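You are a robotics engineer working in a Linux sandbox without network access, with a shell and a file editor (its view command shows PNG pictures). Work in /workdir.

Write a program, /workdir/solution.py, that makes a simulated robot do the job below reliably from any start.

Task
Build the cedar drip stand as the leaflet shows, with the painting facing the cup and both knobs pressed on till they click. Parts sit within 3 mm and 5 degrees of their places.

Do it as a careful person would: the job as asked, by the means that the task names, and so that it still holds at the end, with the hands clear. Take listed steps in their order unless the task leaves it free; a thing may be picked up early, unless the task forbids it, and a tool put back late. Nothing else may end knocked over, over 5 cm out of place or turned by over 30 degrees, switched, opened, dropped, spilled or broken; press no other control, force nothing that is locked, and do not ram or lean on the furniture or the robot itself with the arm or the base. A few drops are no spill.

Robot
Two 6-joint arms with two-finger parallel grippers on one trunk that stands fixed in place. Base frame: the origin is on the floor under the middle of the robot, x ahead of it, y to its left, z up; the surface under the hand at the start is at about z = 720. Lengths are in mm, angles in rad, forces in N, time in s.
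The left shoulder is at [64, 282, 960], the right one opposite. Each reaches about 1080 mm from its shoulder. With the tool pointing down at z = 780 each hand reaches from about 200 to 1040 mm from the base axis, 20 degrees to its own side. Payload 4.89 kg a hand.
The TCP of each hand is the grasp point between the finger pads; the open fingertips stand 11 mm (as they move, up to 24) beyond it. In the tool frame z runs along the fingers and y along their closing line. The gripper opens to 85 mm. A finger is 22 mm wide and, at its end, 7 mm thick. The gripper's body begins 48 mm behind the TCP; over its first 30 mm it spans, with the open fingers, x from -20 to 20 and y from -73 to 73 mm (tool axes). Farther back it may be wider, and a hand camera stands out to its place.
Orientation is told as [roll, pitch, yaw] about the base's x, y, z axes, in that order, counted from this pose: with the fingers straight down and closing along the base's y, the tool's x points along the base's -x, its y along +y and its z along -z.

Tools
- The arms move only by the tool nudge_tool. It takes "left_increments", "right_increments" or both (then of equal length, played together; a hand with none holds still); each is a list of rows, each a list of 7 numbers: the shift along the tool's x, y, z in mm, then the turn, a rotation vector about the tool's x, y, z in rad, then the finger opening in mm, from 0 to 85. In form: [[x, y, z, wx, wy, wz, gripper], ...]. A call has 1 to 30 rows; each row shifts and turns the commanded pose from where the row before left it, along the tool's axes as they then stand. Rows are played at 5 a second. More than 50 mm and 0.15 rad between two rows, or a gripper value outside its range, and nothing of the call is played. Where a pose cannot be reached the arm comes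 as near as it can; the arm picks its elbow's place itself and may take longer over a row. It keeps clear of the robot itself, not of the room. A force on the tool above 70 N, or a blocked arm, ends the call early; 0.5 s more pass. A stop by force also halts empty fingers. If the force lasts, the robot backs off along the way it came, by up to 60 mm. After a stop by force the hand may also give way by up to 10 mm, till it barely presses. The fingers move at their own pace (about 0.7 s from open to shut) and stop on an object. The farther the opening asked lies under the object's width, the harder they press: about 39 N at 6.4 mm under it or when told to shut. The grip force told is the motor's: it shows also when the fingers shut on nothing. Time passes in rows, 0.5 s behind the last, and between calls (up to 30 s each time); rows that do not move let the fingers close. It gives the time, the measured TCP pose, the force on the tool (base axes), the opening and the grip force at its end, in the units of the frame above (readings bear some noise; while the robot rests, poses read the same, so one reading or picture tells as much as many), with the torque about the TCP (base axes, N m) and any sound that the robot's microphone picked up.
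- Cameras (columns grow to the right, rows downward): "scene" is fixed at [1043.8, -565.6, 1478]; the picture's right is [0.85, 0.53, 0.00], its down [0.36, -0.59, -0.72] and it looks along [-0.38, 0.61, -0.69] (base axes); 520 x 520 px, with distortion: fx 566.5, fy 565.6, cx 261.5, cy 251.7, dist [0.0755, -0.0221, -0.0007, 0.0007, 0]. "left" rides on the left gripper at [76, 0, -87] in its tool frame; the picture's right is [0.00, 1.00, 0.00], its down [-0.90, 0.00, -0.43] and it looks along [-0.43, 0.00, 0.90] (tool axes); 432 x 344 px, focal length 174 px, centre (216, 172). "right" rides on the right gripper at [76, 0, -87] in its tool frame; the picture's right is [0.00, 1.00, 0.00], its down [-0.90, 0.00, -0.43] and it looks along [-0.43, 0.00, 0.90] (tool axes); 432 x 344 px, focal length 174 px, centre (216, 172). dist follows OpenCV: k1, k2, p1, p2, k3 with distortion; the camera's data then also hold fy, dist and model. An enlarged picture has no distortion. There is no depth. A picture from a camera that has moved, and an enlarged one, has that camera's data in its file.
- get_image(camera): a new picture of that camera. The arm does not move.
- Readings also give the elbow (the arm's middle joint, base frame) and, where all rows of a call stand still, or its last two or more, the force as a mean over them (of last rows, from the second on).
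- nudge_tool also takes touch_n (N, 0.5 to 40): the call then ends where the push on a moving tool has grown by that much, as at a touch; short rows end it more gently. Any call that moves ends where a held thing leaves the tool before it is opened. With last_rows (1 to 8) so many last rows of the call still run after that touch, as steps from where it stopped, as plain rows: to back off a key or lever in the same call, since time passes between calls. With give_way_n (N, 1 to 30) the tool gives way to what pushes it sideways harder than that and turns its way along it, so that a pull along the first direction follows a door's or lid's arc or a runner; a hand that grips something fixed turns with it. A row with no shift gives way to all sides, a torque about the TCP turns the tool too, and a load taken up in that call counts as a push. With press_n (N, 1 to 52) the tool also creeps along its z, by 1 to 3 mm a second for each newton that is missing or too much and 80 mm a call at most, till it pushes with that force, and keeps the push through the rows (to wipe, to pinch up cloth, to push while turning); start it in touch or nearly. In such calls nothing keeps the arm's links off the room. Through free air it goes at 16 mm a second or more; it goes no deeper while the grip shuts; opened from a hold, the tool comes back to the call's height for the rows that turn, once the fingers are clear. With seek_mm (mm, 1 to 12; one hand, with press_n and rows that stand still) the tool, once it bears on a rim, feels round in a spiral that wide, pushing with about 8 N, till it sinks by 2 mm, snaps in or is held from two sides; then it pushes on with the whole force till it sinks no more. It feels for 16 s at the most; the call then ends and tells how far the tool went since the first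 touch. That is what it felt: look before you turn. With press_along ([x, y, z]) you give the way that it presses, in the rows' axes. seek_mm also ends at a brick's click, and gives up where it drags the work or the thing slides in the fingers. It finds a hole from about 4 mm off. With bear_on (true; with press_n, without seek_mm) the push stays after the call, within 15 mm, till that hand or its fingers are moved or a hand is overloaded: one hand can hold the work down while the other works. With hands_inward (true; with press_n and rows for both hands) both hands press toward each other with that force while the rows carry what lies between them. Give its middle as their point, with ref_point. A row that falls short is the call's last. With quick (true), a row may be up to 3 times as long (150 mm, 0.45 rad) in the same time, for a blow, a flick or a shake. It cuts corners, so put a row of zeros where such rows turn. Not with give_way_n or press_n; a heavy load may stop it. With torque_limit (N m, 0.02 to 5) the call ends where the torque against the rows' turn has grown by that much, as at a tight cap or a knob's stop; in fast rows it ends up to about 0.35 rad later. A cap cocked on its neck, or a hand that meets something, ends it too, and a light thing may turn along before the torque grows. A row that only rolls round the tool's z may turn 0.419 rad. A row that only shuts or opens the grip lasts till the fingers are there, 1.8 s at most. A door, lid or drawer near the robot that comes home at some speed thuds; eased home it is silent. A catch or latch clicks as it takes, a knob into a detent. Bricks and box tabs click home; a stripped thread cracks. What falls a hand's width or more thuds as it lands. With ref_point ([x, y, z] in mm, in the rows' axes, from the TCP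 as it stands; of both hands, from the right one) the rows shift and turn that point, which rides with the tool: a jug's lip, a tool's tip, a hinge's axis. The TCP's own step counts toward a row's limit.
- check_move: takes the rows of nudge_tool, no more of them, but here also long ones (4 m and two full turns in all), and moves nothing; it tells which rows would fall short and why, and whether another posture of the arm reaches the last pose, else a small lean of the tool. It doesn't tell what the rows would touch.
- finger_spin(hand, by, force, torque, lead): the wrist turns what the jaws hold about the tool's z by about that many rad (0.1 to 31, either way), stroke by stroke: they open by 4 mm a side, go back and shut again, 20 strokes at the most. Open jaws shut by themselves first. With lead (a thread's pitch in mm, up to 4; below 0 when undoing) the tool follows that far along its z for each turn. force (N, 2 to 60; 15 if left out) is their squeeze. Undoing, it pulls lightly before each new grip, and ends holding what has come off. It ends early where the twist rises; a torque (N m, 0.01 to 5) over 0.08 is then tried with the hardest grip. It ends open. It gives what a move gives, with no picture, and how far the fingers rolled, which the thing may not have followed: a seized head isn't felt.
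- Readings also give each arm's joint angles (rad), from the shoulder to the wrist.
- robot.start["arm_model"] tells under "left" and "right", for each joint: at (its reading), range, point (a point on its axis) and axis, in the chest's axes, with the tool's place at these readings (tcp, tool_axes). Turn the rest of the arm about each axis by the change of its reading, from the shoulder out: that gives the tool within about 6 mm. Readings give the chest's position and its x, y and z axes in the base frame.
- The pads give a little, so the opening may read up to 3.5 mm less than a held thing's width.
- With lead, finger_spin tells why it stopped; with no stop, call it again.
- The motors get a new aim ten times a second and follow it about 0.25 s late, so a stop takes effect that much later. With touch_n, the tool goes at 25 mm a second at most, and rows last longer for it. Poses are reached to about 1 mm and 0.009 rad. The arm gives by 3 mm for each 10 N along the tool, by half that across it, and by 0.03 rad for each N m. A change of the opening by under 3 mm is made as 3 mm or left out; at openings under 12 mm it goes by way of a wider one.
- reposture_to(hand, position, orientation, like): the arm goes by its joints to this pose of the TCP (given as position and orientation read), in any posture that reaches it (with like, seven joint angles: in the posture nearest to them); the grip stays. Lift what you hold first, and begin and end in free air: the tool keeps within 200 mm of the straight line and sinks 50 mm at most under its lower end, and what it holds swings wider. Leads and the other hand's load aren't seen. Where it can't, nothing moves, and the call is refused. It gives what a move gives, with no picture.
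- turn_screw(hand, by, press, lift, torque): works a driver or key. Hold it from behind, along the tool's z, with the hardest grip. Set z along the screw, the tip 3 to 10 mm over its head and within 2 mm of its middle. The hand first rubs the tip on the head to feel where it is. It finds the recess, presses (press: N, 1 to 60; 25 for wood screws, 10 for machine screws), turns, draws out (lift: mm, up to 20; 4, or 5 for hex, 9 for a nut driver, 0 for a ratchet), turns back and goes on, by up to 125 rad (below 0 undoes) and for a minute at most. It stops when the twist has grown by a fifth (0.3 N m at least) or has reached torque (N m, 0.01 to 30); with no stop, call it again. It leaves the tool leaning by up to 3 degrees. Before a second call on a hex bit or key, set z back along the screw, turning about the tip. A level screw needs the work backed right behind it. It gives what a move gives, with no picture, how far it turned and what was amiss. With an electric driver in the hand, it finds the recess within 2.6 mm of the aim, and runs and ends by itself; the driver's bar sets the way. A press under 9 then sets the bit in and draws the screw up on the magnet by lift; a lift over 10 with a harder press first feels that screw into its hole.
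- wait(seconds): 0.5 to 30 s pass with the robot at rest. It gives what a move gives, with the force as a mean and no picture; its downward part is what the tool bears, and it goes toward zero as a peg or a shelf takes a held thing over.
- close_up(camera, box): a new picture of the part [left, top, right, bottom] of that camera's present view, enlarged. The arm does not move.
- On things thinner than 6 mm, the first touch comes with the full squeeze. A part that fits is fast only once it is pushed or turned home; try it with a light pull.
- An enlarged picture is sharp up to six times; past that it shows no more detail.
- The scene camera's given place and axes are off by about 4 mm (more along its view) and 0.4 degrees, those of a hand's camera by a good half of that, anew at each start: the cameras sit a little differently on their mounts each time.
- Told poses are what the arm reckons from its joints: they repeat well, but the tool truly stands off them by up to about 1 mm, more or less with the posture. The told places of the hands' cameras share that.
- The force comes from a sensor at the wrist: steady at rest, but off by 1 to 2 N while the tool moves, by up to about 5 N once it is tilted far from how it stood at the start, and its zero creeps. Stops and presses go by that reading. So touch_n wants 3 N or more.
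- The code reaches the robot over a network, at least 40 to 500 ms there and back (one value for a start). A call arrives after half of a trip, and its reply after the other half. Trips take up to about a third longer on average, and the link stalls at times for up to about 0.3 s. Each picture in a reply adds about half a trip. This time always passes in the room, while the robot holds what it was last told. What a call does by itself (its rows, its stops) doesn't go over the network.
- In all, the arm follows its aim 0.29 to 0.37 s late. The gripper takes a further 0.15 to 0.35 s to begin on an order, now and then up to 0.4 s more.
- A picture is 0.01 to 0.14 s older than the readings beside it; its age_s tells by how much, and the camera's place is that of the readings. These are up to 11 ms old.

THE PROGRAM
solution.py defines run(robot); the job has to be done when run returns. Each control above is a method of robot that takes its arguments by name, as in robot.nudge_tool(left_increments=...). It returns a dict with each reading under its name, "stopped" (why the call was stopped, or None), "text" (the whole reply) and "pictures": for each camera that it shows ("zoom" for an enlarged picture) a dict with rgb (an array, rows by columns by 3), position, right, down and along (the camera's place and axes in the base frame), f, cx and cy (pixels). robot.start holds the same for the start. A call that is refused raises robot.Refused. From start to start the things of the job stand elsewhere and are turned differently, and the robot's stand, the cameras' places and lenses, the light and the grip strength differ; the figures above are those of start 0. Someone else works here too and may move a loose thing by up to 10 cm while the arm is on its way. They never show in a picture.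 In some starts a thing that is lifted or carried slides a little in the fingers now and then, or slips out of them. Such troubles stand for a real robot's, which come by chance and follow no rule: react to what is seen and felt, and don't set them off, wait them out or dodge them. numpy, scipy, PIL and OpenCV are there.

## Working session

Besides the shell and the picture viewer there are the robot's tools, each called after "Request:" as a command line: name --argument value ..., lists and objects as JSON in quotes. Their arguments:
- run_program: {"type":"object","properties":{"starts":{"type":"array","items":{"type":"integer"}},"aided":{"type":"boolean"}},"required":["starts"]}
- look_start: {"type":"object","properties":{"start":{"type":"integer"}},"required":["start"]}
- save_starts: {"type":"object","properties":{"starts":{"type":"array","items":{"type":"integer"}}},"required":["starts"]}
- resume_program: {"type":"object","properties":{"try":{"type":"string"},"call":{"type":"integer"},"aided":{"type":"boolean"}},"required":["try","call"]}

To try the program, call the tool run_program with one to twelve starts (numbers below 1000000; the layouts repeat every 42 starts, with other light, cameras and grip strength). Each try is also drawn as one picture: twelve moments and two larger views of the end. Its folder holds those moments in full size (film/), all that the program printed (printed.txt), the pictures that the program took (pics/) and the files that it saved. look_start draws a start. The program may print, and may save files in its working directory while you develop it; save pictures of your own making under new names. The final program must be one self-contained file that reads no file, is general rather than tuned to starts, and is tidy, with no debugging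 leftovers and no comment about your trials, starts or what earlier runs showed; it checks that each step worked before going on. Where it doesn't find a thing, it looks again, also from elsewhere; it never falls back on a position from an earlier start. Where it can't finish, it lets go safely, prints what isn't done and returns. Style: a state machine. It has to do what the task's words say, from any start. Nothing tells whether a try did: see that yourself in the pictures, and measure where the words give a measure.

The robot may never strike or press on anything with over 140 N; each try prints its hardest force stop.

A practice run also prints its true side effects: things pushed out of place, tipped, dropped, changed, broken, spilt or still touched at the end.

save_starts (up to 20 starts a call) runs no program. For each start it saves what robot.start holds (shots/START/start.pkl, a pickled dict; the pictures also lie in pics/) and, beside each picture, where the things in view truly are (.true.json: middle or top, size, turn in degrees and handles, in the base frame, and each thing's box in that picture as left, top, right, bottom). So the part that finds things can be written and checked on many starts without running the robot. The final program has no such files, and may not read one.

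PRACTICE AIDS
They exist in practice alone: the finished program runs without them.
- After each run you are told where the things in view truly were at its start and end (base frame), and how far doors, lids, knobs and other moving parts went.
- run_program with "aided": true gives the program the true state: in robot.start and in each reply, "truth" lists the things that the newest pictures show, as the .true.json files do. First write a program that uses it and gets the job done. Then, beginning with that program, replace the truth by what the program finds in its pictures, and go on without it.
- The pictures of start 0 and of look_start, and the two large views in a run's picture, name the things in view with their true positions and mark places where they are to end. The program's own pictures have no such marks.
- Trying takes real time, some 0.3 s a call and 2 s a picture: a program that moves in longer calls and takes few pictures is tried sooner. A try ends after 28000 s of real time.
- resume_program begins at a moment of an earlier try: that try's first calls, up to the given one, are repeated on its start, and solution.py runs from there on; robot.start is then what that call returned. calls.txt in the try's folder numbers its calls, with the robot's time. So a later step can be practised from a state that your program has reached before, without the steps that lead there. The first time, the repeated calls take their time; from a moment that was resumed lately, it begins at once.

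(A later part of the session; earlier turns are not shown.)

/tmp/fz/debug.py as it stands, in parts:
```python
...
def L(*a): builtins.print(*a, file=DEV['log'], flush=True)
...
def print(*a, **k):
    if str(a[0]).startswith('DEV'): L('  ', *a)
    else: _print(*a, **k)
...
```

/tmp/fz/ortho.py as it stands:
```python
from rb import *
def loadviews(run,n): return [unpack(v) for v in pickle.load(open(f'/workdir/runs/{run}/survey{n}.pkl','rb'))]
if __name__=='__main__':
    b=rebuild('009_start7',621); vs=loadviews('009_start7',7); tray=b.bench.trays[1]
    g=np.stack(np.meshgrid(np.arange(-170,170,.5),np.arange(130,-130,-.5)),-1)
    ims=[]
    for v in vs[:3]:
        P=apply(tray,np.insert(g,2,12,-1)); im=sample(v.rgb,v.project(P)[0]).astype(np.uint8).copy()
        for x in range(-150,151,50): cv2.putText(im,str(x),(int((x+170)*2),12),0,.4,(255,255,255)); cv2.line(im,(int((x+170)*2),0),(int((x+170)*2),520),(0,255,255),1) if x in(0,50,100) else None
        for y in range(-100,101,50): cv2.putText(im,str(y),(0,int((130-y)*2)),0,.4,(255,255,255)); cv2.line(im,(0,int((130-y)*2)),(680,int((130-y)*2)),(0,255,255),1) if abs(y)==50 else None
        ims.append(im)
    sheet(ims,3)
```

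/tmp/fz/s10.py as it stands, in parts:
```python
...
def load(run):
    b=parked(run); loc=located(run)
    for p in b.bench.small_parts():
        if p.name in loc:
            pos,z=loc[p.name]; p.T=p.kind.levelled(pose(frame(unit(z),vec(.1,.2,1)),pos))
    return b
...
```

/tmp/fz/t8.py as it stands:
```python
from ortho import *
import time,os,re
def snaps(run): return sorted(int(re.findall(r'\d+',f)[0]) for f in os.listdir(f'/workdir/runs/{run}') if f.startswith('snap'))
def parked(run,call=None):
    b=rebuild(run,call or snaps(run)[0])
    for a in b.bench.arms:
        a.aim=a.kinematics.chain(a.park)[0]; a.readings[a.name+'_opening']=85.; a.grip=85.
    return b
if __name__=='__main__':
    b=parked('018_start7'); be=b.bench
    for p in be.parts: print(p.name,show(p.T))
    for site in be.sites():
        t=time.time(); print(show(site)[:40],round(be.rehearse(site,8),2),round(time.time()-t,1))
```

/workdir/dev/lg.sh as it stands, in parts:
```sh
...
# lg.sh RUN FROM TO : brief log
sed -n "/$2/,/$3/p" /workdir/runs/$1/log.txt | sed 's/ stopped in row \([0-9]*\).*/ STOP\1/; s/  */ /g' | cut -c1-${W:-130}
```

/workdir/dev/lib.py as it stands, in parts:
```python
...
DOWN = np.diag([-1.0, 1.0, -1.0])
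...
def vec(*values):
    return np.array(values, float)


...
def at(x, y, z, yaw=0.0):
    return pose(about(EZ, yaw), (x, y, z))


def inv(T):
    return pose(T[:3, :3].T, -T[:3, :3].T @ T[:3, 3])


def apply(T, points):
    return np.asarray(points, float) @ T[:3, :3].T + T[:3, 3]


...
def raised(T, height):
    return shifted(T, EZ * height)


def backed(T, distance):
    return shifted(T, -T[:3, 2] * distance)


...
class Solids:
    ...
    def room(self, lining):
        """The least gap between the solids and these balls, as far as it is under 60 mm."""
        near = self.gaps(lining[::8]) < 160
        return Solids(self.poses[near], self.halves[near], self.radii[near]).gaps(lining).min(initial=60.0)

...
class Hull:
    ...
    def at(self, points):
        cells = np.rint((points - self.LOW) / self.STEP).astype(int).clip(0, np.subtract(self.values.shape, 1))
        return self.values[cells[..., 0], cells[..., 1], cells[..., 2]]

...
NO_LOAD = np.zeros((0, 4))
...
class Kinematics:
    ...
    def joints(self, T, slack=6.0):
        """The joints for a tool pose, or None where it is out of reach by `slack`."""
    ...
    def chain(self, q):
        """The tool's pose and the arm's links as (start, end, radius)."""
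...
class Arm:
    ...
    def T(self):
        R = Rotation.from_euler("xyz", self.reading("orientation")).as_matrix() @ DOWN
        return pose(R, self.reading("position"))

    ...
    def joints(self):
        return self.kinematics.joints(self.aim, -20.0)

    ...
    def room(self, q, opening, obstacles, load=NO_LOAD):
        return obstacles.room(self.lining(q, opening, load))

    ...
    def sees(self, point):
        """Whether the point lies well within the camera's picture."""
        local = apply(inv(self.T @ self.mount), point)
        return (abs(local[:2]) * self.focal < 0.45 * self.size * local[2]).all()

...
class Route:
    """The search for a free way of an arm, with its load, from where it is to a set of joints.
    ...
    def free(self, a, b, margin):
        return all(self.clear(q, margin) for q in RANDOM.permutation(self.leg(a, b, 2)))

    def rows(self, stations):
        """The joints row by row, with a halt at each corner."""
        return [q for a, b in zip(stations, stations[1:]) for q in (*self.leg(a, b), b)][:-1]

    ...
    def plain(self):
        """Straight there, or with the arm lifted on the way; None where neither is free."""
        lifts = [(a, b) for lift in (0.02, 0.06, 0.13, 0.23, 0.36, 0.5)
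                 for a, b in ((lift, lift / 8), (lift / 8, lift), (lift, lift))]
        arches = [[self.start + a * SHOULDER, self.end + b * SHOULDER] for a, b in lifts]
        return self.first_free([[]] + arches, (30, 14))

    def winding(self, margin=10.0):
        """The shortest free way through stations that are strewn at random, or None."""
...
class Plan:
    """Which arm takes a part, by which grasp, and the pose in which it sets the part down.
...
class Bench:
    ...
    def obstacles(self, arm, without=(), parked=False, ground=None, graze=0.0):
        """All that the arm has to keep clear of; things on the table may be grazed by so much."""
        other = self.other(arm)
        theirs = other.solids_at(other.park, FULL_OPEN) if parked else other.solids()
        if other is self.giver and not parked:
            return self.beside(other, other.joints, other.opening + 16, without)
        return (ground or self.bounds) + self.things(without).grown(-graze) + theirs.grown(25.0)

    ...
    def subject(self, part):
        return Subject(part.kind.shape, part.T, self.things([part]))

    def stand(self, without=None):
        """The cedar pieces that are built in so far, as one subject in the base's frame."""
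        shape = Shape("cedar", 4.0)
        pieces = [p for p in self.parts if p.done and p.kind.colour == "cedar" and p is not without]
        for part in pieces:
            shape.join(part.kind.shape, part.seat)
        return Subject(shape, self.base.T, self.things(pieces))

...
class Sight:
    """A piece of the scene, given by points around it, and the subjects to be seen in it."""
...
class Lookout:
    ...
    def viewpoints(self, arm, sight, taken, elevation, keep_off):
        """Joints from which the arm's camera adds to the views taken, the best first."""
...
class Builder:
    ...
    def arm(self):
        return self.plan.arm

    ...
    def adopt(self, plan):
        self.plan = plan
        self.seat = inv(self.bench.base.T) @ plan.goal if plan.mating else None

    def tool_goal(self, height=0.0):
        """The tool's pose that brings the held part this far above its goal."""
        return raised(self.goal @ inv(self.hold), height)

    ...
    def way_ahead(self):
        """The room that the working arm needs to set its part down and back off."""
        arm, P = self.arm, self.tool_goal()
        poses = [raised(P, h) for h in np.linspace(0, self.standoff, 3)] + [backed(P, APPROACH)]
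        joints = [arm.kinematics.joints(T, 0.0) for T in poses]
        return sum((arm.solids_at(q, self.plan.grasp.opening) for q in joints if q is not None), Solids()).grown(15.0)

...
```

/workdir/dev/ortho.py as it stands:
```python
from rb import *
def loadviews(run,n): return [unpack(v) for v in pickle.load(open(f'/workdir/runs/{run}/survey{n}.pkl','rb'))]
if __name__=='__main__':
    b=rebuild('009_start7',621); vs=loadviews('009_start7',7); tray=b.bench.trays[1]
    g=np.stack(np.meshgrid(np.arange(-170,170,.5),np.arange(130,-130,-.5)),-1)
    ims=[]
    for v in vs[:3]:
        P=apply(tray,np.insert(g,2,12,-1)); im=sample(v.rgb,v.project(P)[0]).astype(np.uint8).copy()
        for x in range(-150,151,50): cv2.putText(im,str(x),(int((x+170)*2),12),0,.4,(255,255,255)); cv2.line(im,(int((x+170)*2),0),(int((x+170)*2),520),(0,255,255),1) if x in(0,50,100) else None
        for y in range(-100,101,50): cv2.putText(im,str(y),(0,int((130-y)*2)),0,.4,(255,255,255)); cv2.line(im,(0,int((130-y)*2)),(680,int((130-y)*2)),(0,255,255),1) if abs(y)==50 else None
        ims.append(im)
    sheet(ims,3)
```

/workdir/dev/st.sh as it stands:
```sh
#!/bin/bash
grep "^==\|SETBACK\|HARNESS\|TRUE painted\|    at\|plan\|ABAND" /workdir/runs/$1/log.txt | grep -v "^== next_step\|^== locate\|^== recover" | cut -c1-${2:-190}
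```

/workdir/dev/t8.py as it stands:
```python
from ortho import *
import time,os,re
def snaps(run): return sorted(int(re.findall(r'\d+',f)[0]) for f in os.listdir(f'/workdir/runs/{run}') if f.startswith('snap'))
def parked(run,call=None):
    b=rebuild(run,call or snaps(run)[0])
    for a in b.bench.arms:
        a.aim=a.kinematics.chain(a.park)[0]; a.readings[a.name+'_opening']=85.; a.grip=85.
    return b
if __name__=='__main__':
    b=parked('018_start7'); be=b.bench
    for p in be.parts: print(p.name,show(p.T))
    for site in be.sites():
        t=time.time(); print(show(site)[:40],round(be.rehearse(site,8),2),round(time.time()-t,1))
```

Request:
run_program --starts '[92,93,94,95,96,97,98,99,100,101,102,103]'

```text
start 92: the program ran to its end; ended at 1070 s after 369 calls; force stops 0; side effects: none; picture: runs/040_start92/film.png
truly, at the start (base frame, mm): cedar stand base middle [788.0, -53.0, 732.0], turned 91.0 degrees; grooved post middle [825.0, -360.0, 756.0], turned 91.0 degrees; grooved post middle [823.0, -297.0, 756.0], turned 91.0 degrees; painted panel middle [751.0, -209.0, 788.0], turned -179.0 degrees; little blue cup middle [557.0, 332.0, 749.0], turned 32.0 degrees; cedar top board middle [873.0, 213.0, 747.0], turned 91.0 degrees; new coffee sock middle [713.0, 171.0, 786.0], turned -179.0 degrees; dark knob middle [858.0, -186.0, 740.0], turned -14.0 degrees; dark knob middle [945.0, -92.0, 732.0], turned 70.0 degrees; drip stand leaflet middle [556.0, -38.0, 853.0], turned 91.0 degrees; sock board middle [803.0, 212.0, 769.0], turned 91.0 degrees; post board middle [813.0, -278.0, 735.0], turned 91.0 degrees; white collecting cup middle [485.0, -495.0, 745.0], turned 90.0 degrees
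truly, at the end (base frame, mm): cedar stand base middle [777.0, -32.0, 732.0], turned -145.0 degrees; grooved post middle [839.0, -13.0, 824.0], turned -144.0 degrees; grooved post middle [738.0, -85.0, 824.0], turned 35.0 degrees; painted panel middle [788.0, -49.0, 800.0], turned -145.0 degrees; little blue cup middle [763.0, -13.0, 769.0], turned 156.0 degrees; cedar top board middle [777.0, -32.0, 907.0], turned -145.0 degrees; new coffee sock middle [749.0, 8.0, 882.0], turned -145.0 degrees; dark knob middle [738.0, -85.0, 930.0], turned -106.0 degrees; dark knob middle [839.0, -13.0, 930.0], turned -67.0 degrees
truly, parts that move: corn mill crank turns from 0 (shut) to 360 (open) degrees: -0 at the start, -0 to -0 on the way, -0 at the end; mailer back wall turns from 90 (shut) to 0 (open) degrees: -0 at the start, -0 to -0 on the way, -0 at the end
the drip stand is built

start 93: the program ran to its end; ended at 1231 s after 425 calls; force stops 0; side effects: none; picture: runs/040_start93/film.png
truly, at the start (base frame, mm): cedar stand base middle [772.0, 26.0, 732.0], turned 72.0 degrees; grooved post middle [785.0, -295.0, 756.0], turned 89.0 degrees; grooved post middle [786.0, -232.0, 756.0], turned 89.0 degrees; painted panel middle [718.0, -142.0, 788.0], turned 179.0 degrees; little blue cup middle [719.0, 396.0, 757.0], turned -162.0 degrees; cedar top board middle [854.0, 276.0, 747.0], turned 89.0 degrees; new coffee sock middle [694.0, 239.0, 786.0], turned 179.0 degrees; dark knob middle [846.0, -184.0, 740.0], turned -130.0 degrees; dark knob middle [849.0, -386.0, 732.0], turned -18.0 degrees; sock board middle [784.0, 277.0, 769.0], turned 89.0 degrees; drip stand leaflet middle [529.0, 36.0, 853.0], turned 89.0 degrees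; post board middle [776.0, -213.0, 735.0], turned 89.0 degrees; white collecting cup middle [485.0, -445.0, 745.0], turned 90.0 degrees
truly, at the end (base frame, mm): cedar stand base middle [747.0, 33.0, 732.0], turned -156.0 degrees; grooved post middle [812.0, 40.0, 825.0], turned -155.0 degrees; grooved post middle [699.0, -11.0, 825.0], turned 24.0 degrees; painted panel middle [755.0, 14.0, 800.0], turned -156.0 degrees; little blue cup middle [738.0, 55.0, 769.0], turned -48.0 degrees; cedar top board middle [747.0, 33.0, 907.0], turned -156.0 degrees; new coffee sock middle [726.0, 78.0, 882.0], turned -156.0 degrees; dark knob middle [699.0, -11.0, 930.0], turned -46.0 degrees; dark knob middle [812.0, 40.0, 930.0], turned -163.0 degrees
truly, parts that move: corn mill crank turns from 0 (shut) to 360 (open) degrees: -0 at the start, -0 to -0 on the way, -0 at the end
setback with the second post: it has slipped out of the fingers
the drip stand is built

start 94: the program ran to its end; ended at 1170 s after 432 calls; force stops 0; side effects: none; picture: runs/040_start94/film.png
truly, at the start (base frame, mm): cedar stand base middle [691.0, -24.0, 732.0], turned 11.0 degrees; grooved post middle [695.0, -342.0, 756.0], turned 90.0 degrees; grooved post middle [695.0, -279.0, 756.0], turned 90.0 degrees; painted panel middle [625.0, -190.0, 788.0], turned 180.0 degrees; little blue cup middle [568.0, 326.0, 757.0], turned -102.0 degrees; cedar top board middle [755.0, 230.0, 747.0], turned 90.0 degrees; new coffee sock middle [595.0, 191.0, 786.0], turned 180.0 degrees; dark knob middle [759.0, -225.0, 740.0], turned -16.0 degrees; dark knob middle [912.0, -179.0, 732.0], turned -14.0 degrees; sock board middle [685.0, 230.0, 769.0],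 turned 90.0 degrees; post board middle [685.0, -260.0, 735.0], turned 90.0 degrees; drip stand leaflet middle [434.0, -15.0, 853.0], turned 90.0 degrees
truly, at the end (base frame, mm): cedar stand base middle [656.0, -15.0, 732.0], turned -139.0 degrees; grooved post middle [716.0, 10.0, 824.0], turned -139.0 degrees; grooved post middle [622.0, -71.0, 824.0], turned 41.0 degrees; painted panel middle [670.0, -30.0, 800.0], turned -139.0 degrees; little blue cup middle [640.0, 3.0, 769.0], turned 1.0 degrees; cedar top board middle [656.0, -15.0, 907.0], turned -139.0 degrees; new coffee sock middle [624.0, 21.0, 882.0], turned -139.0 degrees; dark knob middle [716.0, 10.0, 930.0], turned 95.0 degrees; dark knob middle [622.0, -71.0, 930.0], turned 77.0 degrees
truly, parts that move: corn mill crank turns from 0 (shut) to 360 (open) degrees: -0 at the start, -0 to -0 on the way, -0 at the end; mailer right outer wall turns from 90 (shut) to 0 (open) degrees: 0 at the start, 0 to 0 on the way, 0 at the end
setback with the sock: it has slipped out of the fingers
the drip stand is built

start 95: the program ran to its end; ended at 1196 s after 412 calls; force stops 0; side effects: none; picture: runs/040_start95/film.png
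truly, at the start (base frame, mm): cedar stand base middle [790.0, 36.0, 732.0], turned 90.0 degrees; grooved post middle [779.0, -299.0, 756.0], turned 92.0 degrees; grooved post middle [777.0, -236.0, 756.0], turned 92.0 degrees; painted panel middle [703.0, -150.0, 788.0], turned -178.0 degrees; little blue cup middle [539.0, 467.0, 749.0], turned 173.0 degrees; cedar top board middle [816.0, 275.0, 747.0], turned 92.0 degrees; new coffee sock middle [657.0, 229.0, 786.0], turned -178.0 degrees; dark knob middle [790.0, -167.0, 740.0], turned -113.0 degrees; dark knob middle [838.0, -82.0, 733.0], turned 53.0 degrees; sock board middle [746.0, 272.0, 769.0], turned 92.0 degrees; drip stand leaflet middle [505.0, 17.0, 853.0], turned 92.0 degrees; post board middle [766.0, -218.0, 735.0], turned 92.0 degrees; white collecting cup middle [435.0, -445.0, 745.0], turned 90.0 degrees
truly, at the end (base frame, mm): cedar stand base middle [728.0, 24.0, 732.0], turned -139.0 degrees; grooved post middle [788.0, 49.0, 825.0], turned -139.0 degrees; grooved post middle [694.0, -31.0, 825.0], turned 41.0 degrees; painted panel middle [742.0, 9.0, 800.0], turned -140.0 degrees; little blue cup middle [712.0, 42.0, 769.0], turned -56.0 degrees; cedar top board middle [728.0, 24.0, 907.0], turned -140.0 degrees; new coffee sock middle [695.0, 61.0, 882.0], turned -140.0 degrees; dark knob middle [694.0, -31.0, 930.0], turned -57.0 degrees; dark knob middle [788.0, 49.0, 930.0], turned -109.0 degrees
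truly, parts that move: mailer back wall turns from 90 (shut) to 0 (open) degrees: -0 at the start, -0 to -0 on the way, -0 at the end; mailer left back ear turns from 90 (shut) to 0 (open) degrees: 0 at the start, 0 to 0 on the way, 0 at the end; mailer right outer wall turns from 90 (shut) to 0 (open) degrees: 0 at the start, 0 to 0 on the way, 0 at the end
the drip stand is built

start 96: the program ran to its end; ended at 1305 s after 461 calls; force stops 0; side effects: none; picture: runs/040_start96/film.png
truly, at the start (base frame, mm): cedar stand base middle [746.0, -69.0, 732.0], turned -165.0 degrees; grooved post middle [751.0, -408.0, 756.0], turned 91.0 degrees; grooved post middle [750.0, -345.0, 756.0], turned 91.0 degrees; painted panel middle [678.0, -257.0, 788.0], turned -179.0 degrees; little blue cup middle [667.0, 271.0, 757.0], turned 132.0 degrees; cedar top board middle [801.0, 165.0, 747.0], turned 91.0 degrees; new coffee sock middle [641.0, 123.0, 786.0], turned -179.0 degrees; dark knob middle [800.0, -248.0, 740.0], turned 160.0 degrees; dark knob middle [644.0, -219.0, 740.0], turned 130.0 degrees; sock board middle [731.0, 164.0, 769.0], turned 91.0 degrees; drip stand leaflet middle [484.0, -85.0, 853.0], turned 91.0 degrees; post board middle [739.0, -326.0, 735.0], turned 91.0 degrees; white collecting cup middle [435.0, -545.0, 745.0], turned 90.0 degrees
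truly, at the end (base frame, mm): cedar stand base middle [717.0, -82.0, 732.0], turned 174.0 degrees; grooved post middle [776.0, -108.0, 825.0], turned 174.0 degrees; grooved post middle [653.0, -95.0, 825.0], turned -6.0 degrees; painted panel middle [714.0, -101.0, 800.0], turned 174.0 degrees; little blue cup middle [720.0, -58.0, 769.0], turned -144.0 degrees; cedar top board middle [717.0, -82.0, 907.0], turned 174.0 degrees; new coffee sock middle [722.0, -32.0, 881.0], turned 174.0 degrees; dark knob middle [776.0, -108.0, 930.0], turned -79.0 degrees; dark knob middle [653.0, -95.0, 930.0], turned 129.0 degrees
truly, parts that move: corn mill crank turns from 0 (shut) to 360 (open) degrees: -0 at the start, -0 to -0 on the way, -0 at the end
setback with the first post: no camera finds a place to look from
the drip stand is built

start 97: the program ran to its end; ended at 1245 s after 411 calls; force stops 0; side effects: none; picture: runs/040_start97/film.png
truly, at the start (base frame, mm): cedar stand base middle [747.0, -113.0, 732.0], turned -9.0 degrees; grooved post middle [699.0, -444.0, 756.0], turned 91.0 degrees; grooved post middle [698.0, -381.0, 756.0], turned 91.0 degrees; painted panel middle [625.0, -293.0, 788.0], turned -179.0 degrees; little blue cup middle [556.0, 240.0, 757.0], turned -173.0 degrees; cedar top board middle [746.0, 130.0, 747.0], turned 91.0 degrees; new coffee sock middle [587.0, 87.0, 786.0], turned -179.0 degrees; dark knob middle [756.0, -262.0, 740.0], turned -84.0 degrees; dark knob middle [630.0, -192.0, 732.0], turned -109.0 degrees; sock board middle [676.0, 128.0, 769.0], turned 91.0 degrees; post board middle [687.0, -362.0, 735.0], turned 91.0 degrees; drip stand leaflet middle [430.0, -123.0,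 853.0], turned 91.0 degrees; white collecting cup middle [385.0, -595.0, 745.0], turned 90.0 degrees
truly, at the end (base frame, mm): cedar stand base middle [679.0, -117.0, 732.0], turned -146.0 degrees; grooved post middle [639.0, -168.0, 825.0], turned 34.0 degrees; grooved post middle [742.0, -99.0, 825.0], turned -146.0 degrees; painted panel middle [690.0, -133.0, 800.0], turned -146.0 degrees; little blue cup middle [666.0, -97.0, 769.0], turned -49.0 degrees; cedar top board middle [679.0, -117.0, 907.0], turned -146.0 degrees; new coffee sock middle [652.0, -76.0, 882.0], turned -146.0 degrees; dark knob middle [742.0, -99.0, 930.0], turned -90.0 degrees; dark knob middle [639.0, -168.0, 930.0], turned 59.0 degrees
truly, parts that move: corn mill crank turns from 0 (shut) to 360 (open) degrees: -0 at the start, -0 to -0 on the way, -0 at the end
setback with the first post: no camera finds a place to look from
the drip stand is built

start 98: the program ran to its end; ended at 1191 s after 453 calls; force stops 0; side effects: none; picture: runs/040_start98/film.png
truly, at the start (base frame, mm): cedar stand base middle [809.0, -73.0, 732.0], turned 82.0 degrees; grooved post middle [813.0, -408.0, 756.0], turned 90.0 degrees; grooved post middle [813.0, -345.0, 756.0], turned 90.0 degrees; painted panel middle [742.0, -256.0, 788.0], turned -180.0 degrees; little blue cup middle [714.0, 279.0, 757.0], turned -15.0 degrees; cedar top board middle [871.0, 165.0, 747.0], turned 90.0 degrees; new coffee sock middle [711.0, 125.0, 786.0], turned -180.0 degrees; dark knob middle [845.0, -246.0, 740.0], turned -31.0 degrees; dark knob middle [886.0, -301.0, 740.0], turned -86.0 degrees; drip stand leaflet middle [550.0, -81.0, 853.0], turned 90.0 degrees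; post board middle [802.0, -326.0, 735.0], turned 90.0 degrees; sock board middle [801.0, 164.0, 769.0], turned 90.0 degrees; white collecting cup middle [485.0, -545.0, 745.0], turned 90.0 degrees
truly, at the end (base frame, mm): cedar stand base middle [799.0, -81.0, 732.0], turned -148.0 degrees; grooved post middle [862.0, -64.0, 825.0], turned -148.0 degrees; grooved post middle [758.0, -131.0, 825.0], turned 32.0 degrees; painted panel middle [810.0, -97.0, 800.0], turned -147.0 degrees; little blue cup middle [787.0, -61.0, 769.0], turned 98.0 degrees; cedar top board middle [799.0, -80.0, 907.0], turned -147.0 degrees; new coffee sock middle [774.0, -38.0, 882.0], turned -148.0 degrees; dark knob middle [862.0, -64.0, 930.0], turned -138.0 degrees; dark knob middle [758.0, -131.0, 930.0], turned -89.0 degrees
truly, parts that move: corn mill crank turns from 0 (shut) to 360 (open) degrees: -0 at the start, -0 to -0 on the way, -0 at the end; mailer right outer wall turns from 90 (shut) to 0 (open) degrees: 0 at the start, 0 to 0 on the way, 0 at the end
setback with the second post: no camera finds a place to look from
setback with the first knob: the right arm finds no free way
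setback with the first knob: the right arm finds no free way
setback with the first knob: the right arm finds no free way
the drip stand is built

start 99: the program ran to its end; ended at 1702 s after 517 calls; force stops 0; side effects: none; picture: runs/040_start99/film.png
truly, at the start (base frame, mm): cedar stand base middle [748.0, 85.0, 732.0], turned 15.0 degrees; grooved post middle [733.0, -239.0, 756.0], turned 89.0 degrees; grooved post middle [734.0, -176.0, 756.0], turned 89.0 degrees; painted panel middle [664.0, -86.0, 788.0], turned 179.0 degrees; little blue cup middle [666.0, 422.0, 757.0], turned 145.0 degrees; cedar top board middle [798.0, 332.0, 747.0], turned 89.0 degrees; new coffee sock middle [638.0, 295.0, 786.0], turned 179.0 degrees; dark knob middle [791.0, -59.0, 740.0], turned 76.0 degrees; dark knob middle [892.0, 114.0, 732.0], turned 57.0 degrees; sock board middle [729.0, 333.0, 769.0], turned 89.0 degrees; drip stand leaflet middle [475.0, 91.0, 853.0], turned 89.0 degrees; post board middle [724.0, -157.0, 735.0], turned 89.0 degrees; white collecting cup middle [435.0, -395.0, 745.0], turned 90.0 degrees
truly, at the end (base frame, mm): cedar stand base middle [696.0, 89.0, 732.0], turned -135.0 degrees; grooved post middle [754.0, 120.0, 825.0], turned -136.0 degrees; grooved post middle [667.0, 32.0, 825.0], turned 45.0 degrees; painted panel middle [710.0, 76.0, 800.0], turned -135.0 degrees; little blue cup middle [679.0, 107.0, 769.0], turned -71.0 degrees; cedar top board middle [696.0, 90.0, 907.0], turned -135.0 degrees; new coffee sock middle [661.0, 124.0, 882.0], turned -135.0 degrees; dark knob middle [667.0, 32.0, 930.0], turned -30.0 degrees; dark knob middle [754.0, 119.0, 930.0], turned 82.0 degrees
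truly, parts that move: mailer right back ear turns from 90 (shut) to 0 (open) degrees: 0 at the start, 0 to 0 on the way, 0 at the end; mailer back wall turns from 90 (shut) to 0 (open) degrees: -0 at the start, -0 to -0 on the way, -0 at the end; corn mill crank turns from 0 (shut) to 360 (open) degrees: -0 at the start, -0 to -0 on the way, -0 at the end
setback with the base: the fingers do not shut on it as they should
setback with the second post: the right arm was stopped on its way: stopped in row 10 (right hand): the held thing left the tool; the commanded pose is now the measured one
setback with the cup: it has slipped out of the fingers
setback with the cup: it is not found
the drip stand is built

start 100: the program ran to its end; ended at 1417 s after 447 calls; force stops 0; side effects: none; picture: runs/040_start100/film.png
truly, at the start (base frame, mm): cedar stand base middle [776.0, -71.0, 732.0], turned -99.0 degrees; grooved post middle [795.0, -392.0, 756.0], turned 90.0 degrees; grooved post middle [795.0, -329.0, 756.0], turned 90.0 degrees; painted panel middle [725.0, -240.0, 788.0], turned 180.0 degrees; little blue cup middle [666.0, 285.0, 757.0], turned -74.0 degrees; cedar top board middle [855.0, 180.0, 747.0], turned 90.0 degrees; new coffee sock middle [695.0, 141.0, 786.0], turned 180.0 degrees; dark knob middle [856.0, -271.0, 740.0], turned -64.0 degrees; dark knob middle [701.0, -271.0, 740.0], turned -66.0 degrees; drip stand leaflet middle [534.0, -65.0, 853.0], turned 90.0 degrees; sock board middle [785.0, 180.0, 769.0], turned 90.0 degrees; post board middle [785.0, -310.0, 735.0], turned 90.0 degrees; white collecting cup middle [485.0, -545.0, 745.0], turned 90.0 degrees
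truly, at the end (base frame, mm): cedar stand base middle [749.0, -65.0, 732.0], turned -162.0 degrees; grooved post middle [814.0, -65.0, 825.0], turned -161.0 degrees; grooved post middle [697.0, -104.0, 825.0], turned 18.0 degrees; painted panel middle [756.0, -85.0, 800.0], turned -162.0 degrees; little blue cup middle [742.0, -42.0, 769.0], turned 34.0 degrees; cedar top board middle [749.0, -66.0, 907.0], turned -162.0 degrees; new coffee sock middle [733.0, -19.0, 882.0], turned -162.0 degrees; dark knob middle [697.0, -104.0, 930.0], turned -92.0 degrees; dark knob middle [814.0, -65.0, 930.0], turned -138.0 degrees
truly, parts that move: corn mill crank turns from 0 (shut) to 360 (open) degrees: -0 at the start, -0 to -0 on the way, -0 at the end; mailer right outer wall turns from 90 (shut) to 0 (open) degrees: 0 at the start, 0 to 0 on the way, 0 at the end; mailer right inner wall turns from 90 (shut) to 0 (open) degrees: 0 at the start, 0 to 0 on the way, 0 at the end
setback with the base: the fingers do not meet its top face
the drip stand is built

start 101: the program ran to its end; ended at 1244 s after 425 calls; force stops 0; side effects: none; picture: runs/040_start101/film.png
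truly, at the start (base frame, mm): cedar stand base middle [681.0, -124.0, 732.0], turned 79.0 degrees; grooved post middle [699.0, -450.0, 756.0], turned 90.0 degrees; grooved post middle [700.0, -387.0, 756.0], turned 90.0 degrees; painted panel middle [630.0, -298.0, 788.0], turned 180.0 degrees; little blue cup middle [620.0, 314.0, 749.0], turned 21.0 degrees; cedar top board middle [763.0, 121.0, 747.0], turned 90.0 degrees; new coffee sock middle [603.0, 84.0, 786.0], turned 180.0 degrees; dark knob middle [755.0, -266.0, 740.0], turned 110.0 degrees; dark knob middle [580.0, -614.0, 732.0], turned 13.0 degrees; sock board middle [693.0, 122.0, 769.0], turned 90.0 degrees; white collecting cup middle [385.0, -595.0, 745.0], turned 90.0 degrees; post board middle [689.0, -368.0, 735.0], turned 90.0 degrees; drip stand leaflet middle [440.0, -121.0, 853.0], turned 90.0 degrees
truly, at the end (base frame, mm): cedar stand base middle [663.0, -124.0, 732.0], turned -139.0 degrees; grooved post middle [722.0, -98.0, 825.0], turned -140.0 degrees; grooved post middle [629.0, -179.0, 825.0], turned 41.0 degrees; painted panel middle [675.0, -138.0, 800.0], turned -139.0 degrees; little blue cup middle [647.0, -105.0, 769.0], turned 77.0 degrees; cedar top board middle [662.0, -124.0, 907.0], turned -139.0 degrees; new coffee sock middle [630.0, -86.0, 882.0], turned -138.0 degrees; dark knob middle [629.0, -179.0, 930.0], turned -148.0 degrees; dark knob middle [722.0, -98.0, 930.0], turned -46.0 degrees
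truly, parts that move: corn mill crank turns from 0 (shut) to 360 (open) degrees: -0 at the start, -0 to -0 on the way, -0 at the end
setback with the second post: the right arm was stopped on its way: stopped in row 7 (right hand): the held thing left the tool; the commanded pose is now the measured one
the drip stand is built

start 102: the program ran to its end; ended at 1344 s after 429 calls; force stops 0; side effects: none; picture: runs/040_start102/film.png
truly, at the start (base frame, mm): cedar stand base middle [696.0, -68.0, 732.0], turned -106.0 degrees; grooved post middle [696.0, -392.0, 756.0], turned 90.0 degrees; grooved post middle [696.0, -329.0, 756.0], turned 90.0 degrees; painted panel middle [625.0, -240.0, 788.0], turned 180.0 degrees; little blue cup middle [677.0, 372.0, 749.0], turned -158.0 degrees; cedar top board middle [755.0, 180.0, 747.0], turned 90.0 degrees; new coffee sock middle [595.0, 141.0, 786.0], turned -180.0 degrees; dark knob middle [716.0, -243.0, 740.0], turned -141.0 degrees; dark knob middle [682.0, -497.0, 732.0], turned -82.0 degrees; sock board middle [685.0, 180.0, 769.0], turned 90.0 degrees; drip stand leaflet middle [434.0, -65.0, 853.0], turned 90.0 degrees; post board middle [685.0, -310.0, 735.0], turned 90.0 degrees; white collecting cup middle [385.0, -545.0, 745.0], turned 90.0 degrees
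truly, at the end (base frame, mm): cedar stand base middle [655.0, -63.0, 732.0], turned -134.0 degrees; grooved post middle [713.0, -33.0, 824.0], turned -135.0 degrees; grooved post middle [626.0, -121.0, 824.0], turned 46.0 degrees; painted panel middle [669.0, -77.0, 800.0], turned -135.0 degrees; little blue cup middle [638.0, -46.0, 769.0], turned -145.0 degrees; cedar top board middle [655.0, -63.0, 907.0], turned -135.0 degrees; new coffee sock middle [621.0, -29.0, 882.0], turned -135.0 degrees; dark knob middle [713.0, -33.0, 930.0], turned -35.0 degrees; dark knob middle [626.0, -121.0, 930.0], turned -52.0 degrees
truly, parts that move: corn mill crank turns from 0 (shut) to 360 (open) degrees: -0 at the start, -0 to -0 on the way, -0 at the end; mailer left outer wall turns from 90 (shut) to 0 (open) degrees: 0 at the start, 0 to 0 on the way, 0 at the end
setback with the second post: the right arm was stopped on its way: stopped in row 15 (right hand): the held thing left the tool; the commanded pose is now the measured one
the drip stand is built

start 103: the program ran to its end; ended at 1630 s after 502 calls; force stops 0; side effects: none; picture: runs/040_start103/film.png
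truly, at the start (base frame, mm): cedar stand base middle [720.0, -104.0, 732.0], turned -180.0 degrees; grooved post middle [745.0, -442.0, 756.0], turned 90.0 degrees; grooved post middle [745.0, -379.0, 756.0], turned 90.0 degrees; painted panel middle [675.0, -290.0, 788.0], turned 180.0 degrees; little blue cup middle [510.0, 171.0, 749.0], turned 99.0 degrees; cedar top board middle [805.0, 130.0, 747.0], turned 90.0 degrees; new coffee sock middle [645.0, 91.0, 786.0], turned 180.0 degrees; dark knob middle [718.0, -257.0, 740.0], turned 18.0 degrees; dark knob middle [780.0, -197.0, 735.0], turned 93.0 degrees; sock board middle [735.0, 130.0, 769.0], turned 90.0 degrees; post board middle [735.0, -360.0, 735.0], turned 90.0 degrees; drip stand leaflet middle [484.0, -115.0, 853.0], turned 90.0 degrees; white collecting cup middle [435.0, -595.0, 745.0], turned 90.0 degrees
truly, at the end (base frame, mm): cedar stand base middle [706.0, -114.0, 732.0], turned -140.0 degrees; grooved post middle [765.0, -90.0, 825.0], turned -140.0 degrees; grooved post middle [672.0, -170.0, 825.0], turned 41.0 degrees; painted panel middle [718.0, -129.0, 800.0], turned -139.0 degrees; little blue cup middle [690.0, -97.0, 769.0], turned -148.0 degrees; cedar top board middle [706.0, -115.0, 907.0], turned -139.0 degrees; new coffee sock middle [673.0, -77.0, 882.0], turned -140.0 degrees; dark knob middle [765.0, -90.0, 930.0], turned 92.0 degrees; dark knob middle [672.0, -170.0, 930.0], turned -123.0 degrees
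truly, parts that move: corn mill crank turns from 0 (shut) to 360 (open) degrees: -0 at the start, -0 to -0 on the way, -0 at the end; mailer right back ear turns from 90 (shut) to 0 (open) degrees: 0 at the start, 0 to 0 on the way, 0 at the end
setback with the second knob: it is not found
setback with the second knob: the right arm was stopped on its way: stopped in row 9 (right hand): the held thing left the tool; the commanded pose is now the measured one
the drip stand is built
```

```bash
cd /workdir/dev; for s in 96 97 98; do n=$(grep -n "no camera" ../runs/040_start$s/log.txt | head -1 | cut -d: -f1); echo "--- $s"; sed -n "$((n-8)),$((n+1))p" ../runs/040_start$s/log.txt | sed 's/ stopped in row \([0-9]*\).*/ STOP\1/; s/  */ /g' | cut -c1-150; done; ./st.sh 040_start98 200 | grep -B6 -A12 "no free way" | head -40
```

```text
--- 96
 fit#24 stand views 1 share 0.91 n 143 moved [-1.64 0.37 0.03] [-0.01 0. -0.13] 0.0s
 fit#25 stand views 1 share 0.84 n 251 moved [-0.68 -0.12 0.09] [ 0.06 0. -0.31] 0.0s
 fit#26 post views 2 share 0.58 n 718 moved [-0.27 -3.33 1.64] [-1.23 0.62 -0.05] 0.1s
 fit#27 post views 2 share 0.58 n 718 moved [-0.14 -3.44 1.7 ] [-1.2 0.69 -0.04] 0.6s
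 fit#28 post views 2 share 0.58 n 718 moved [-0.13 -3.44 1.7 ] [-1.2 0.69 -0.03] 2.7s
 99 t=347.4 nudge r n=1 p=[778.2 -90.6 871.1] F=[ 0.7 1.2 -1.7] o=24.1 
 100 t=349.5 nudge r n=7 {'touch_n': 5.0} p=[778.4 -90.6 843.6] F=[ 0.8 1.1 -1.7] o=24.1 
 DEV short 26.3
!! SETBACK no camera finds a place to look from
== recover [first post] call 101 cpu 157
--- 97
 99 t=358.4 nudge l n=12 p=[ 384.4 32.3 1161.4] F=[-1.7 1.4 1.5] o=72.8 
 fit#26 stand views 1 share 0.92 n 220 moved [-0.43 -2.34 -0.2 ] [-0.05 0.17 -0.22] 0.0s
 fit#27 stand views 1 share 0.89 n 155 moved [ 0.24 -3. -0.05] [-0.05 -0.02 -0. ] 0.0s
 fit#28 post views 2 share 0.66 n 990 moved [ 0.17 -1.38 -1.99] [-0.17 0.12 1.01] 0.1s
 fit#29 post views 2 share 0.67 n 990 moved [ 0.16 -1.3 -2.2 ] [-0.21 0.12 1.14] 0.7s
 101 t=360.9 nudge r n=1 p=[737.5 -84.4 984.7] F=[ 1.4 0.2 -0.7] o=9.6 
 102 t=363.2 nudge r n=7 {'touch_n': 5.0} p=[737.8 -84.4 957.8] F=[ 1. 0.4 -0.9] o=9.6 
 DEV short 26.9
!! SETBACK no camera finds a place to look from
== recover [first post] call 103 cpu 146
--- 98
 fit#37 stand views 1 share 0.79 n 620 moved [-0.34 -0.97 -0.09] [0.06 0.01 0.04] 0.1s
 fit#38 stand views 1 share 0.80 n 438 moved [-0.13 -0.59 0.02] [0.01 0.08 0.13] 0.1s
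 fit#39 post views 2 share 0.69 n 535 moved [-0.07 -0.06 0.15] [-0.15 -0.02 -0.04] 0.1s
 fit#40 post views 2 share 0.67 n 600 moved [-0.92 0.61 -0.5 ] [ 3.74 -0.46 0.57] 0.1s
 fit#41 post views 2 share 0.68 n 599 moved [-1.14 0.4 -0.48] [ 3.89 -0.57 0.71] 0.6s
 114 t=339.4 nudge r n=1 p=[857.5 -56.5 908.6] F=[-0.4 1. 1.8] o=23.9 
 115 t=341.6 nudge r n=7 {'touch_n': 5.0} p=[856.6 -56.1 881.9] F=[-0.9 1.2 1.5] o=23.9 
 DEV short 26.5
!! SETBACK no camera finds a place to look from
== recover [second post] call 116 cpu 145
    at [ 857.2 -259.1  738. ] yaw -118.9 z [-0.87  0.48  0.11]
== choose_way [first knob] call 263 cpu 242
    plan right cost 1.73 final True mating True grasp [ 0. 16. 22.] z [-0.   -0.97 -0.26] x [-0.   -0.26  0.97] goal [861.6 -64.7 914. ] yaw 167.8 z [0. 0. 1.]
== grasp [first knob] call 263 cpu 242
== lift [first knob] call 268 cpu 243
== carry [first knob] call 270 cpu 243
!! SETBACK the right arm finds no free way
== carry [first knob] call 278 cpu 244
!! SETBACK the right arm finds no free way
== carry [first knob] call 286 cpu 244
!! SETBACK the right arm finds no free way
== carry [first knob] call 294 cpu 245
== set_down [first knob] call 295 cpu 245
== release [first knob] call 298 cpu 246
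    at [ 708.8 -314.1  738.6] yaw 2.3 z [ 0.04 -0.99  0.12]
== choose_way [first knob] call 321 cpu 256
    plan right cost 1.06 final True mating True grasp [ 0. 14. 30.] z [-0.   -0.77 -0.64] x [-0.   -0.64  0.77] goal [861.6 -64.7 914. ] yaw 152.8 z [0. 0. 1.]
== grasp [first knob] call 321 cpu 257
== lift [first knob] call 326 cpu 257
== carry [first knob] call 328 cpu 257
== align [first knob] call 330 cpu 257
== insert [first knob] call 342 cpu 263
== release [first knob] call 349 cpu 263
```

```bash
cd /workdir/dev; grep -c "no camera" ../runs/03[0-9]*/log.txt | grep -v ":0"; sed -n '/call 268 /,/call 270 cpu 243/p' ../runs/040_start98/log.txt | sed 's/  */ /g' | cut -c1-150 | head; sed -n '/== align \[first post\]/,/no camera/p' ../runs/040_start96/log.txt | sed 's/  */ /g' | cut -c1-150 | head -12; ./st.sh 040_start96 | grep -A1 "choose_way .first post" | head -3
cat > /tmp/r3.py <<'EOF'
from t8 import *
import lib
def setarm(a,T,o):
    a.aim=T; a.readings[a.name+'_position']=T[:3,3]; a.readings[a.name+'_orientation']=Rotation.from_matrix(T[:3,:3]@DOWN.T).as_euler('xyz'); a.readings[a.name+'_opening']=o; a.grip=o
for run,call,fitn,name in (('040_start96',100,28,'first post'),('040_start97',102,29,'first post'),('040_start98',115,41,'second post')):
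    snap=[s for s in snaps(run) if s<call][-1]
    b=parked(run,snap); be=b.bench; L,R=be.arms
    f=pickle.load(open(f'/workdir/runs/{run}/fit{fitn:03d}.pkl','rb'))
    print(run,[(v['T']@inv(L.mount))[:3,3].round() for v in f['views']])
    part=next(p for p in be.parts if p.name==name); b.part=part
    log=open(f'/workdir/runs/{run}/log.txt').read().split('no camera')[0].split('\n')
    print([l[:90] for l in log if 'nudge' in l][-5:])
EOF
PYTHONPATH=.:$PYTHONPATH python /tmp/r3.py
```

```text
== lift [first knob] call 268 cpu 243
 269 t=770.3 nudge r n=3 p=[ 839.2 -249.3 790.7] F=[-0.1 0.5 0. ] o=24.5 
 fit#140 knob views 1 share 0.88 n 58 moved [-0.12 0.67 0.16] [ 0.31 0.15 -0. ] 0.0s
 fit#141 knob views 1 share 0.88 n 64 moved [-0.19 -2.35 -0.38] [6.53 0.05 0. ] 0.1s
== carry [first knob] call 270 cpu 243
== align [first post] call 91 cpu 136
 93 t=330.2 nudge l n=30 p=[ 527.5 -11.9 1094.1] F=[-0.4 0.7 -0.1] o=72.8 
 94 t=332.1 nudge l n=6 p=[559.5 -26.2 991.5] F=[-0.2 0.5 0. ] o=72.8 
 96 t=340.6 nudge l n=30 p=[ 626.8 181.8 1147.2] F=[-1.3 0.6 -0.5] o=72.8 
 97 t=342.7 nudge l n=7 p=[ 693.8 196.4 1010. ] F=[-1.3 0.6 -0.5] o=72.8 
 fit#24 stand views 1 share 0.91 n 143 moved [-1.64 0.37 0.03] [-0.01 0. -0.13] 0.0s
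 fit#25 stand views 1 share 0.84 n 251 moved [-0.68 -0.12 0.09] [ 0.06 0. -0.31] 0.0s
 fit#26 post views 2 share 0.58 n 718 moved [-0.27 -3.33 1.64] [-1.23 0.62 -0.05] 0.1s
 fit#27 post views 2 share 0.58 n 718 moved [-0.14 -3.44 1.7 ] [-1.2 0.69 -0.04] 0.6s
 fit#28 post views 2 share 0.58 n 718 moved [-0.13 -3.44 1.7 ] [-1.2 0.69 -0.03] 2.7s
 99 t=347.4 nudge r n=1 p=[778.2 -90.6 871.1] F=[ 0.7 1.2 -1.7] o=24.1 
 100 t=349.5 nudge r n=7 {'touch_n': 5.0} p=[778.4 -90.6 843.6] F=[ 0.8 1.1 -1.7] o=24.1 
== choose_way [first post] call 82 cpu 135
    plan right cost 4.21 final True mating True grasp [ -0. -17.  76.] z [ 0.    0.62 -0.79] x [0.   0.79 0.62] goal [ 776.5 -106.4  740. ] yaw 174.4 z [0. 0. 1.]
040_start96 [array([559., -25., 991.]), array([ 694.,  196., 1010.])]
['  94 t=332.1 nudge l n=6  p=[559.5 -26.2 991.5] F=[-0.2  0.5  0. ] o=72.8  ', '  96 t=340.6 nudge l n=30  p=[ 626.8  181.8 1147.2] F=[-1.3  0.6 -0.5] o=72.8  ', '  97 t=342.7 nudge l n=7  p=[ 693.8  196.4 1010. ] F=[-1.3  0.6 -0.5] o=72.8  ', '  99 t=347.4 nudge r n=1  p=[778.2 -90.6 871.1] F=[ 0.7  1.2 -1.7] o=24.1  ', "  100 t=349.5 nudge r n=7 {'touch_n': 5.0} p=[778.4 -90.6 843.6] F=[ 0.8  1.1 -1.7] o=24.1"]
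040_start97 [array([ 826.,   85., 1009.]), array([ 386.,   34., 1161.])]
['  96 t=338.5 nudge l n=25  p=[ 825.7   84.8 1009.5] F=[ 0.5 -2.7  1.3] o=72.8  ', '  98 t=355.1 nudge l n=30  p=[ 440.    17.9 1229.9] F=[-0.2 -1.1  1. ] o=72.8  ', '  99 t=358.4 nudge l n=12  p=[ 384.4   32.3 1161.4] F=[-1.7  1.4  1.5] o=72.8  ', '  101 t=360.9 nudge r n=1  p=[737.5 -84.4 984.7] F=[ 1.4  0.2 -0.7] o=9.6  ', "  102 t=363.2 nudge r n=7 {'touch_n': 5.0} p=[737.8 -84.4 957.8] F=[ 1.   0.4 -0.9] o=9.6 "]
040_start98 [array([ 880.,  205., 1086.]), array([ 438.,   57., 1067.])]
['  109 t=323.1 nudge l n=24  p=[ 880.1  205.1 1086.1] F=[-0.5  0.6 -0.1] o=85.1  ', '  111 t=332.7 nudge l n=30  p=[ 558.9   44.9 1176.1] F=[-2.3 -1.8  0.7] o=85.1  ', '  112 t=337.3 nudge l n=19  p=[ 437.4   56.3 1066.7] F=[-3.9 -1.8  2.6] o=85.1  ', '  114 t=339.4 nudge r n=1  p=[857.5 -56.5 908.6] F=[-0.4  1.   1.8] o=23.9  ', "  115 t=341.6 nudge r n=7 {'touch_n': 5.0} p=[856.6 -56.1 881.9] F=[-0.9  1.2  1.5] o=23.9"]
```

```bash
cd /workdir/dev; cat > /tmp/r3.py <<'EOF'
from t8 import *
import lib,re
def setarm(a,T,o):
    a.aim=T; a.readings[a.name+'_position']=T[:3,3]; a.readings[a.name+'_orientation']=Rotation.from_matrix(T[:3,:3]@DOWN.T).as_euler('xyz'); a.readings[a.name+'_opening']=o; a.grip=o
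num=lambda s:np.array([float(x) for x in s.split()])
for run,call,fitn,name in (('040_start96',100,28,'first post'),('040_start97',102,29,'first post'),('040_start98',115,41,'second post')):
    snap=[s for s in snaps(run) if s<call][-1]
    b=parked(run,snap); be=b.bench; L,R=be.arms
    f=pickle.load(open(f'/workdir/runs/{run}/fit{fitn:03d}.pkl','rb'))
    part=next(p for p in be.parts if p.name==name); b.part=part
    log=open(f'/workdir/runs/{run}/log.txt').read().split('no camera')[0].split('\n')
    line=[l for l in log if ' plan ' in l][-1]; print(line)
    p,z,x,gp=[num(s) for s in re.findall(r'\[([^\]]*)\]',line)[:4]]; yaw=float(re.findall(r'yaw (\S+)',line)[0])
    g=min(part.kind.grasps,key=lambda g:np.linalg.norm(g.T[:3,3]-p)+50*np.linalg.norm(g.T[:3,2]-z)+50*np.linalg.norm(g.T[:3,0]-x))
    b.adopt(Plan(R,g,at(*gp,yaw),0,True)); b.hold=inv(g.T)
    setarm(R,b.tool_goal(part.kind.hover),g.width); setarm(L,f['views'][-1]['T']@inv(L.mount),72.8)
    part.T=R.T@b.hold; kind=part.kind
    points=np.vstack([apply(part.T,kind.joint),apply(raised(b.goal,kind.entry-12),kind.joint)])
    sight=Sight(points,12.0,[be.subject(part),be.stand()])
    keep=b.way_ahead()
    ends=b.lookout.viewpoints(L,sight,[],35.0,keep); print(' ends',len(ends), 'sees',L.sees(sight.centre),np.linalg.norm(L.T[:3,3]-sight.centre).round(),1.8*sight.distance)
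    obs=be.obstacles(L)+keep
    print(' start room',round(L.room(L.joints,72.8,obs),1),L.joints.round(2))
    for q in ends:
        r=Route(L,q,obs,NO_LOAD); t=time.time(); print('  ',L.kinematics.chain(q)[0][:3,3].round(),q.round(2),round(r.overlap,1),'plain',r.plain() is not None,'winding',[r.winding() is not None for _ in range(3)],round(time.time()-t,1), 'via park', Route(L,L.park,obs,NO_LOAD).plain() is not None)
EOF
PYTHONPATH=.:$PYTHONPATH python /tmp/r3.py
```

```text
    plan right cost 4.21 final True mating True grasp [ -0. -17.  76.] z [ 0.    0.62 -0.79] x [0.   0.79 0.62] goal [ 776.5 -106.4  740. ] yaw 174.4 z [0. 0. 1.]
 ends 2 sees True 406.0 333.0
 start room 41.8 [ 0.21  1.19  1.87  0.11 -1.11  2.  ]
   [831.  90. 843.] [ 0.01  0.41  0.71 -0.61 -0.98 -1.83] -18.6 plain False winding [True, False, False] 7.9 via park True
   [860.  80. 841.] [-0.    0.31  0.52 -0.57 -1.    0.05] -34.5 plain False winding [False, True, True] 6.2 via park True
    plan right cost 4.06 final True mating True grasp [ -3. -12. 189.] z [ 0.2   0.74 -0.64] x [0.17 0.62 0.77] goal [741.7 -97.9 740. ] yaw -145.8 z [0. 0. 1.]
 ends 3 sees True 557.0 333.0
 start room 27.5 [-0.74  1.83  2.15  0.81  0.29 -0.27]
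   [832. -26. 807.] [-0.13  0.43  0.97  0.02 -1.01  0.01] -20.9 plain False winding [False, False, False] 7.9 via park True
   [760.   3. 776.] [-0.12  0.56  1.28 -0.07 -0.93 -1.48] -22.8 plain False winding [False, False, False] 10.2 via park True
   [765.   0. 782.] [-0.14  0.49  1.01 -0.35 -0.86 -1.58] -23.3 plain False winding [False, False, False] 8.1 via park True
    plan right cost 0.28 final True mating True grasp [ -0. -10. 116.] z [ 0.    0.72 -0.69] x [0.   0.69 0.72] goal [862.9 -64.6 740. ] yaw -147.5 z [0. 0. 1.]
 ends 1 sees True 542.0 333.0
 start room 30.0 [-0.68  1.49  2.4   1.12  0.38  2.48]
   [859. 152. 874.] [ 0.03  0.58  0.88 -0.21 -0.7  -1.81] -18.8 plain False winding [True, True, True] 5.2 via park True
```

```bash
cd /workdir/dev; cat >> /tmp/r3.py <<'EOF'
    setarm(L,L.kinematics.chain(L.park)[0],72.8)
    for q in ends:
        r=Route(L,q,obs,NO_LOAD); print('   from park plain',r.plain() is not None,[r.winding() is not None for _ in range(3)])
EOF
sed -i "s/for _ in range(3)\],round(time/for _ in range(0)],round(time/" /tmp/r3.py; PYTHONPATH=.:$PYTHONPATH python /tmp/r3.py | grep "park plain\|ends"
```

```text
 ends 2 sees True 406.0 333.0
   from park plain False [True, True, False]
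   from park plain False [True, False, False]
 ends 3 sees True 557.0 333.0
   from park plain False [True, True, True]
   from park plain False [False, False, False]
   from park plain False [True, True, True]
 ends 1 sees True 542.0 333.0
   from park plain False [True, True, True]
```

```bash
cd /workdir/dev; sed -i '/setarm(L,L.kinematics.chain(L.park)/,$d' /tmp/r3.py; sed -i '/^    for q in ends:/,$d' /tmp/r3.py; cat >> /tmp/r3.py <<'EOF'
    def wide(self):
        kin=self.arm.kinematics
        def exits(q):
            T=kin.chain(q)[0]
            drawn=[kin.joints(backed(T,d)) for d in (0,60,130)]
            out=[[p,p+vec(-kin.side*swing,lift,0,0,0,0)] for swing,lift in ((0,.15),(.15,.1),(.3,.1),(0,.35),(.3,.3),(.5,.2)) for p in drawn if p is not None]
            return [v for v in out if self.free(q,v[0],10) and self.free(v[0],v[1],10)]
        A,B=exits(self.start),exits(self.end); print('      exits',len(A),len(B))
        for a,b in sorted(itertools.product(A,B),key=lambda ab:np.abs((ab[0][1]-ab[1][1])/self.ROW).max()):
            if self.free(a[1],b[1],10): return self.rows([self.start,*a,*b[::-1],self.end])
    for q in ends:
        r=Route(L,q,obs,NO_LOAD); t=time.time(); rows=wide(r); print('   wide',rows and len(rows),round(time.time()-t,1))
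EOF
PYTHONPATH=.:$PYTHONPATH python /tmp/r3.py | grep "wide\|ends\|exits"
```

```text
 ends 2 sees True 406.0 333.0
      exits 8 0
   wide None 0.2
      exits 8 0
   wide None 0.2
 ends 3 sees True 557.0 333.0
      exits 11 0
   wide None 0.3
      exits 11 0
   wide None 0.3
      exits 11 1
   wide None 0.4
 ends 1 sees True 542.0 333.0
      exits 17 0
   wide None 0.4
```

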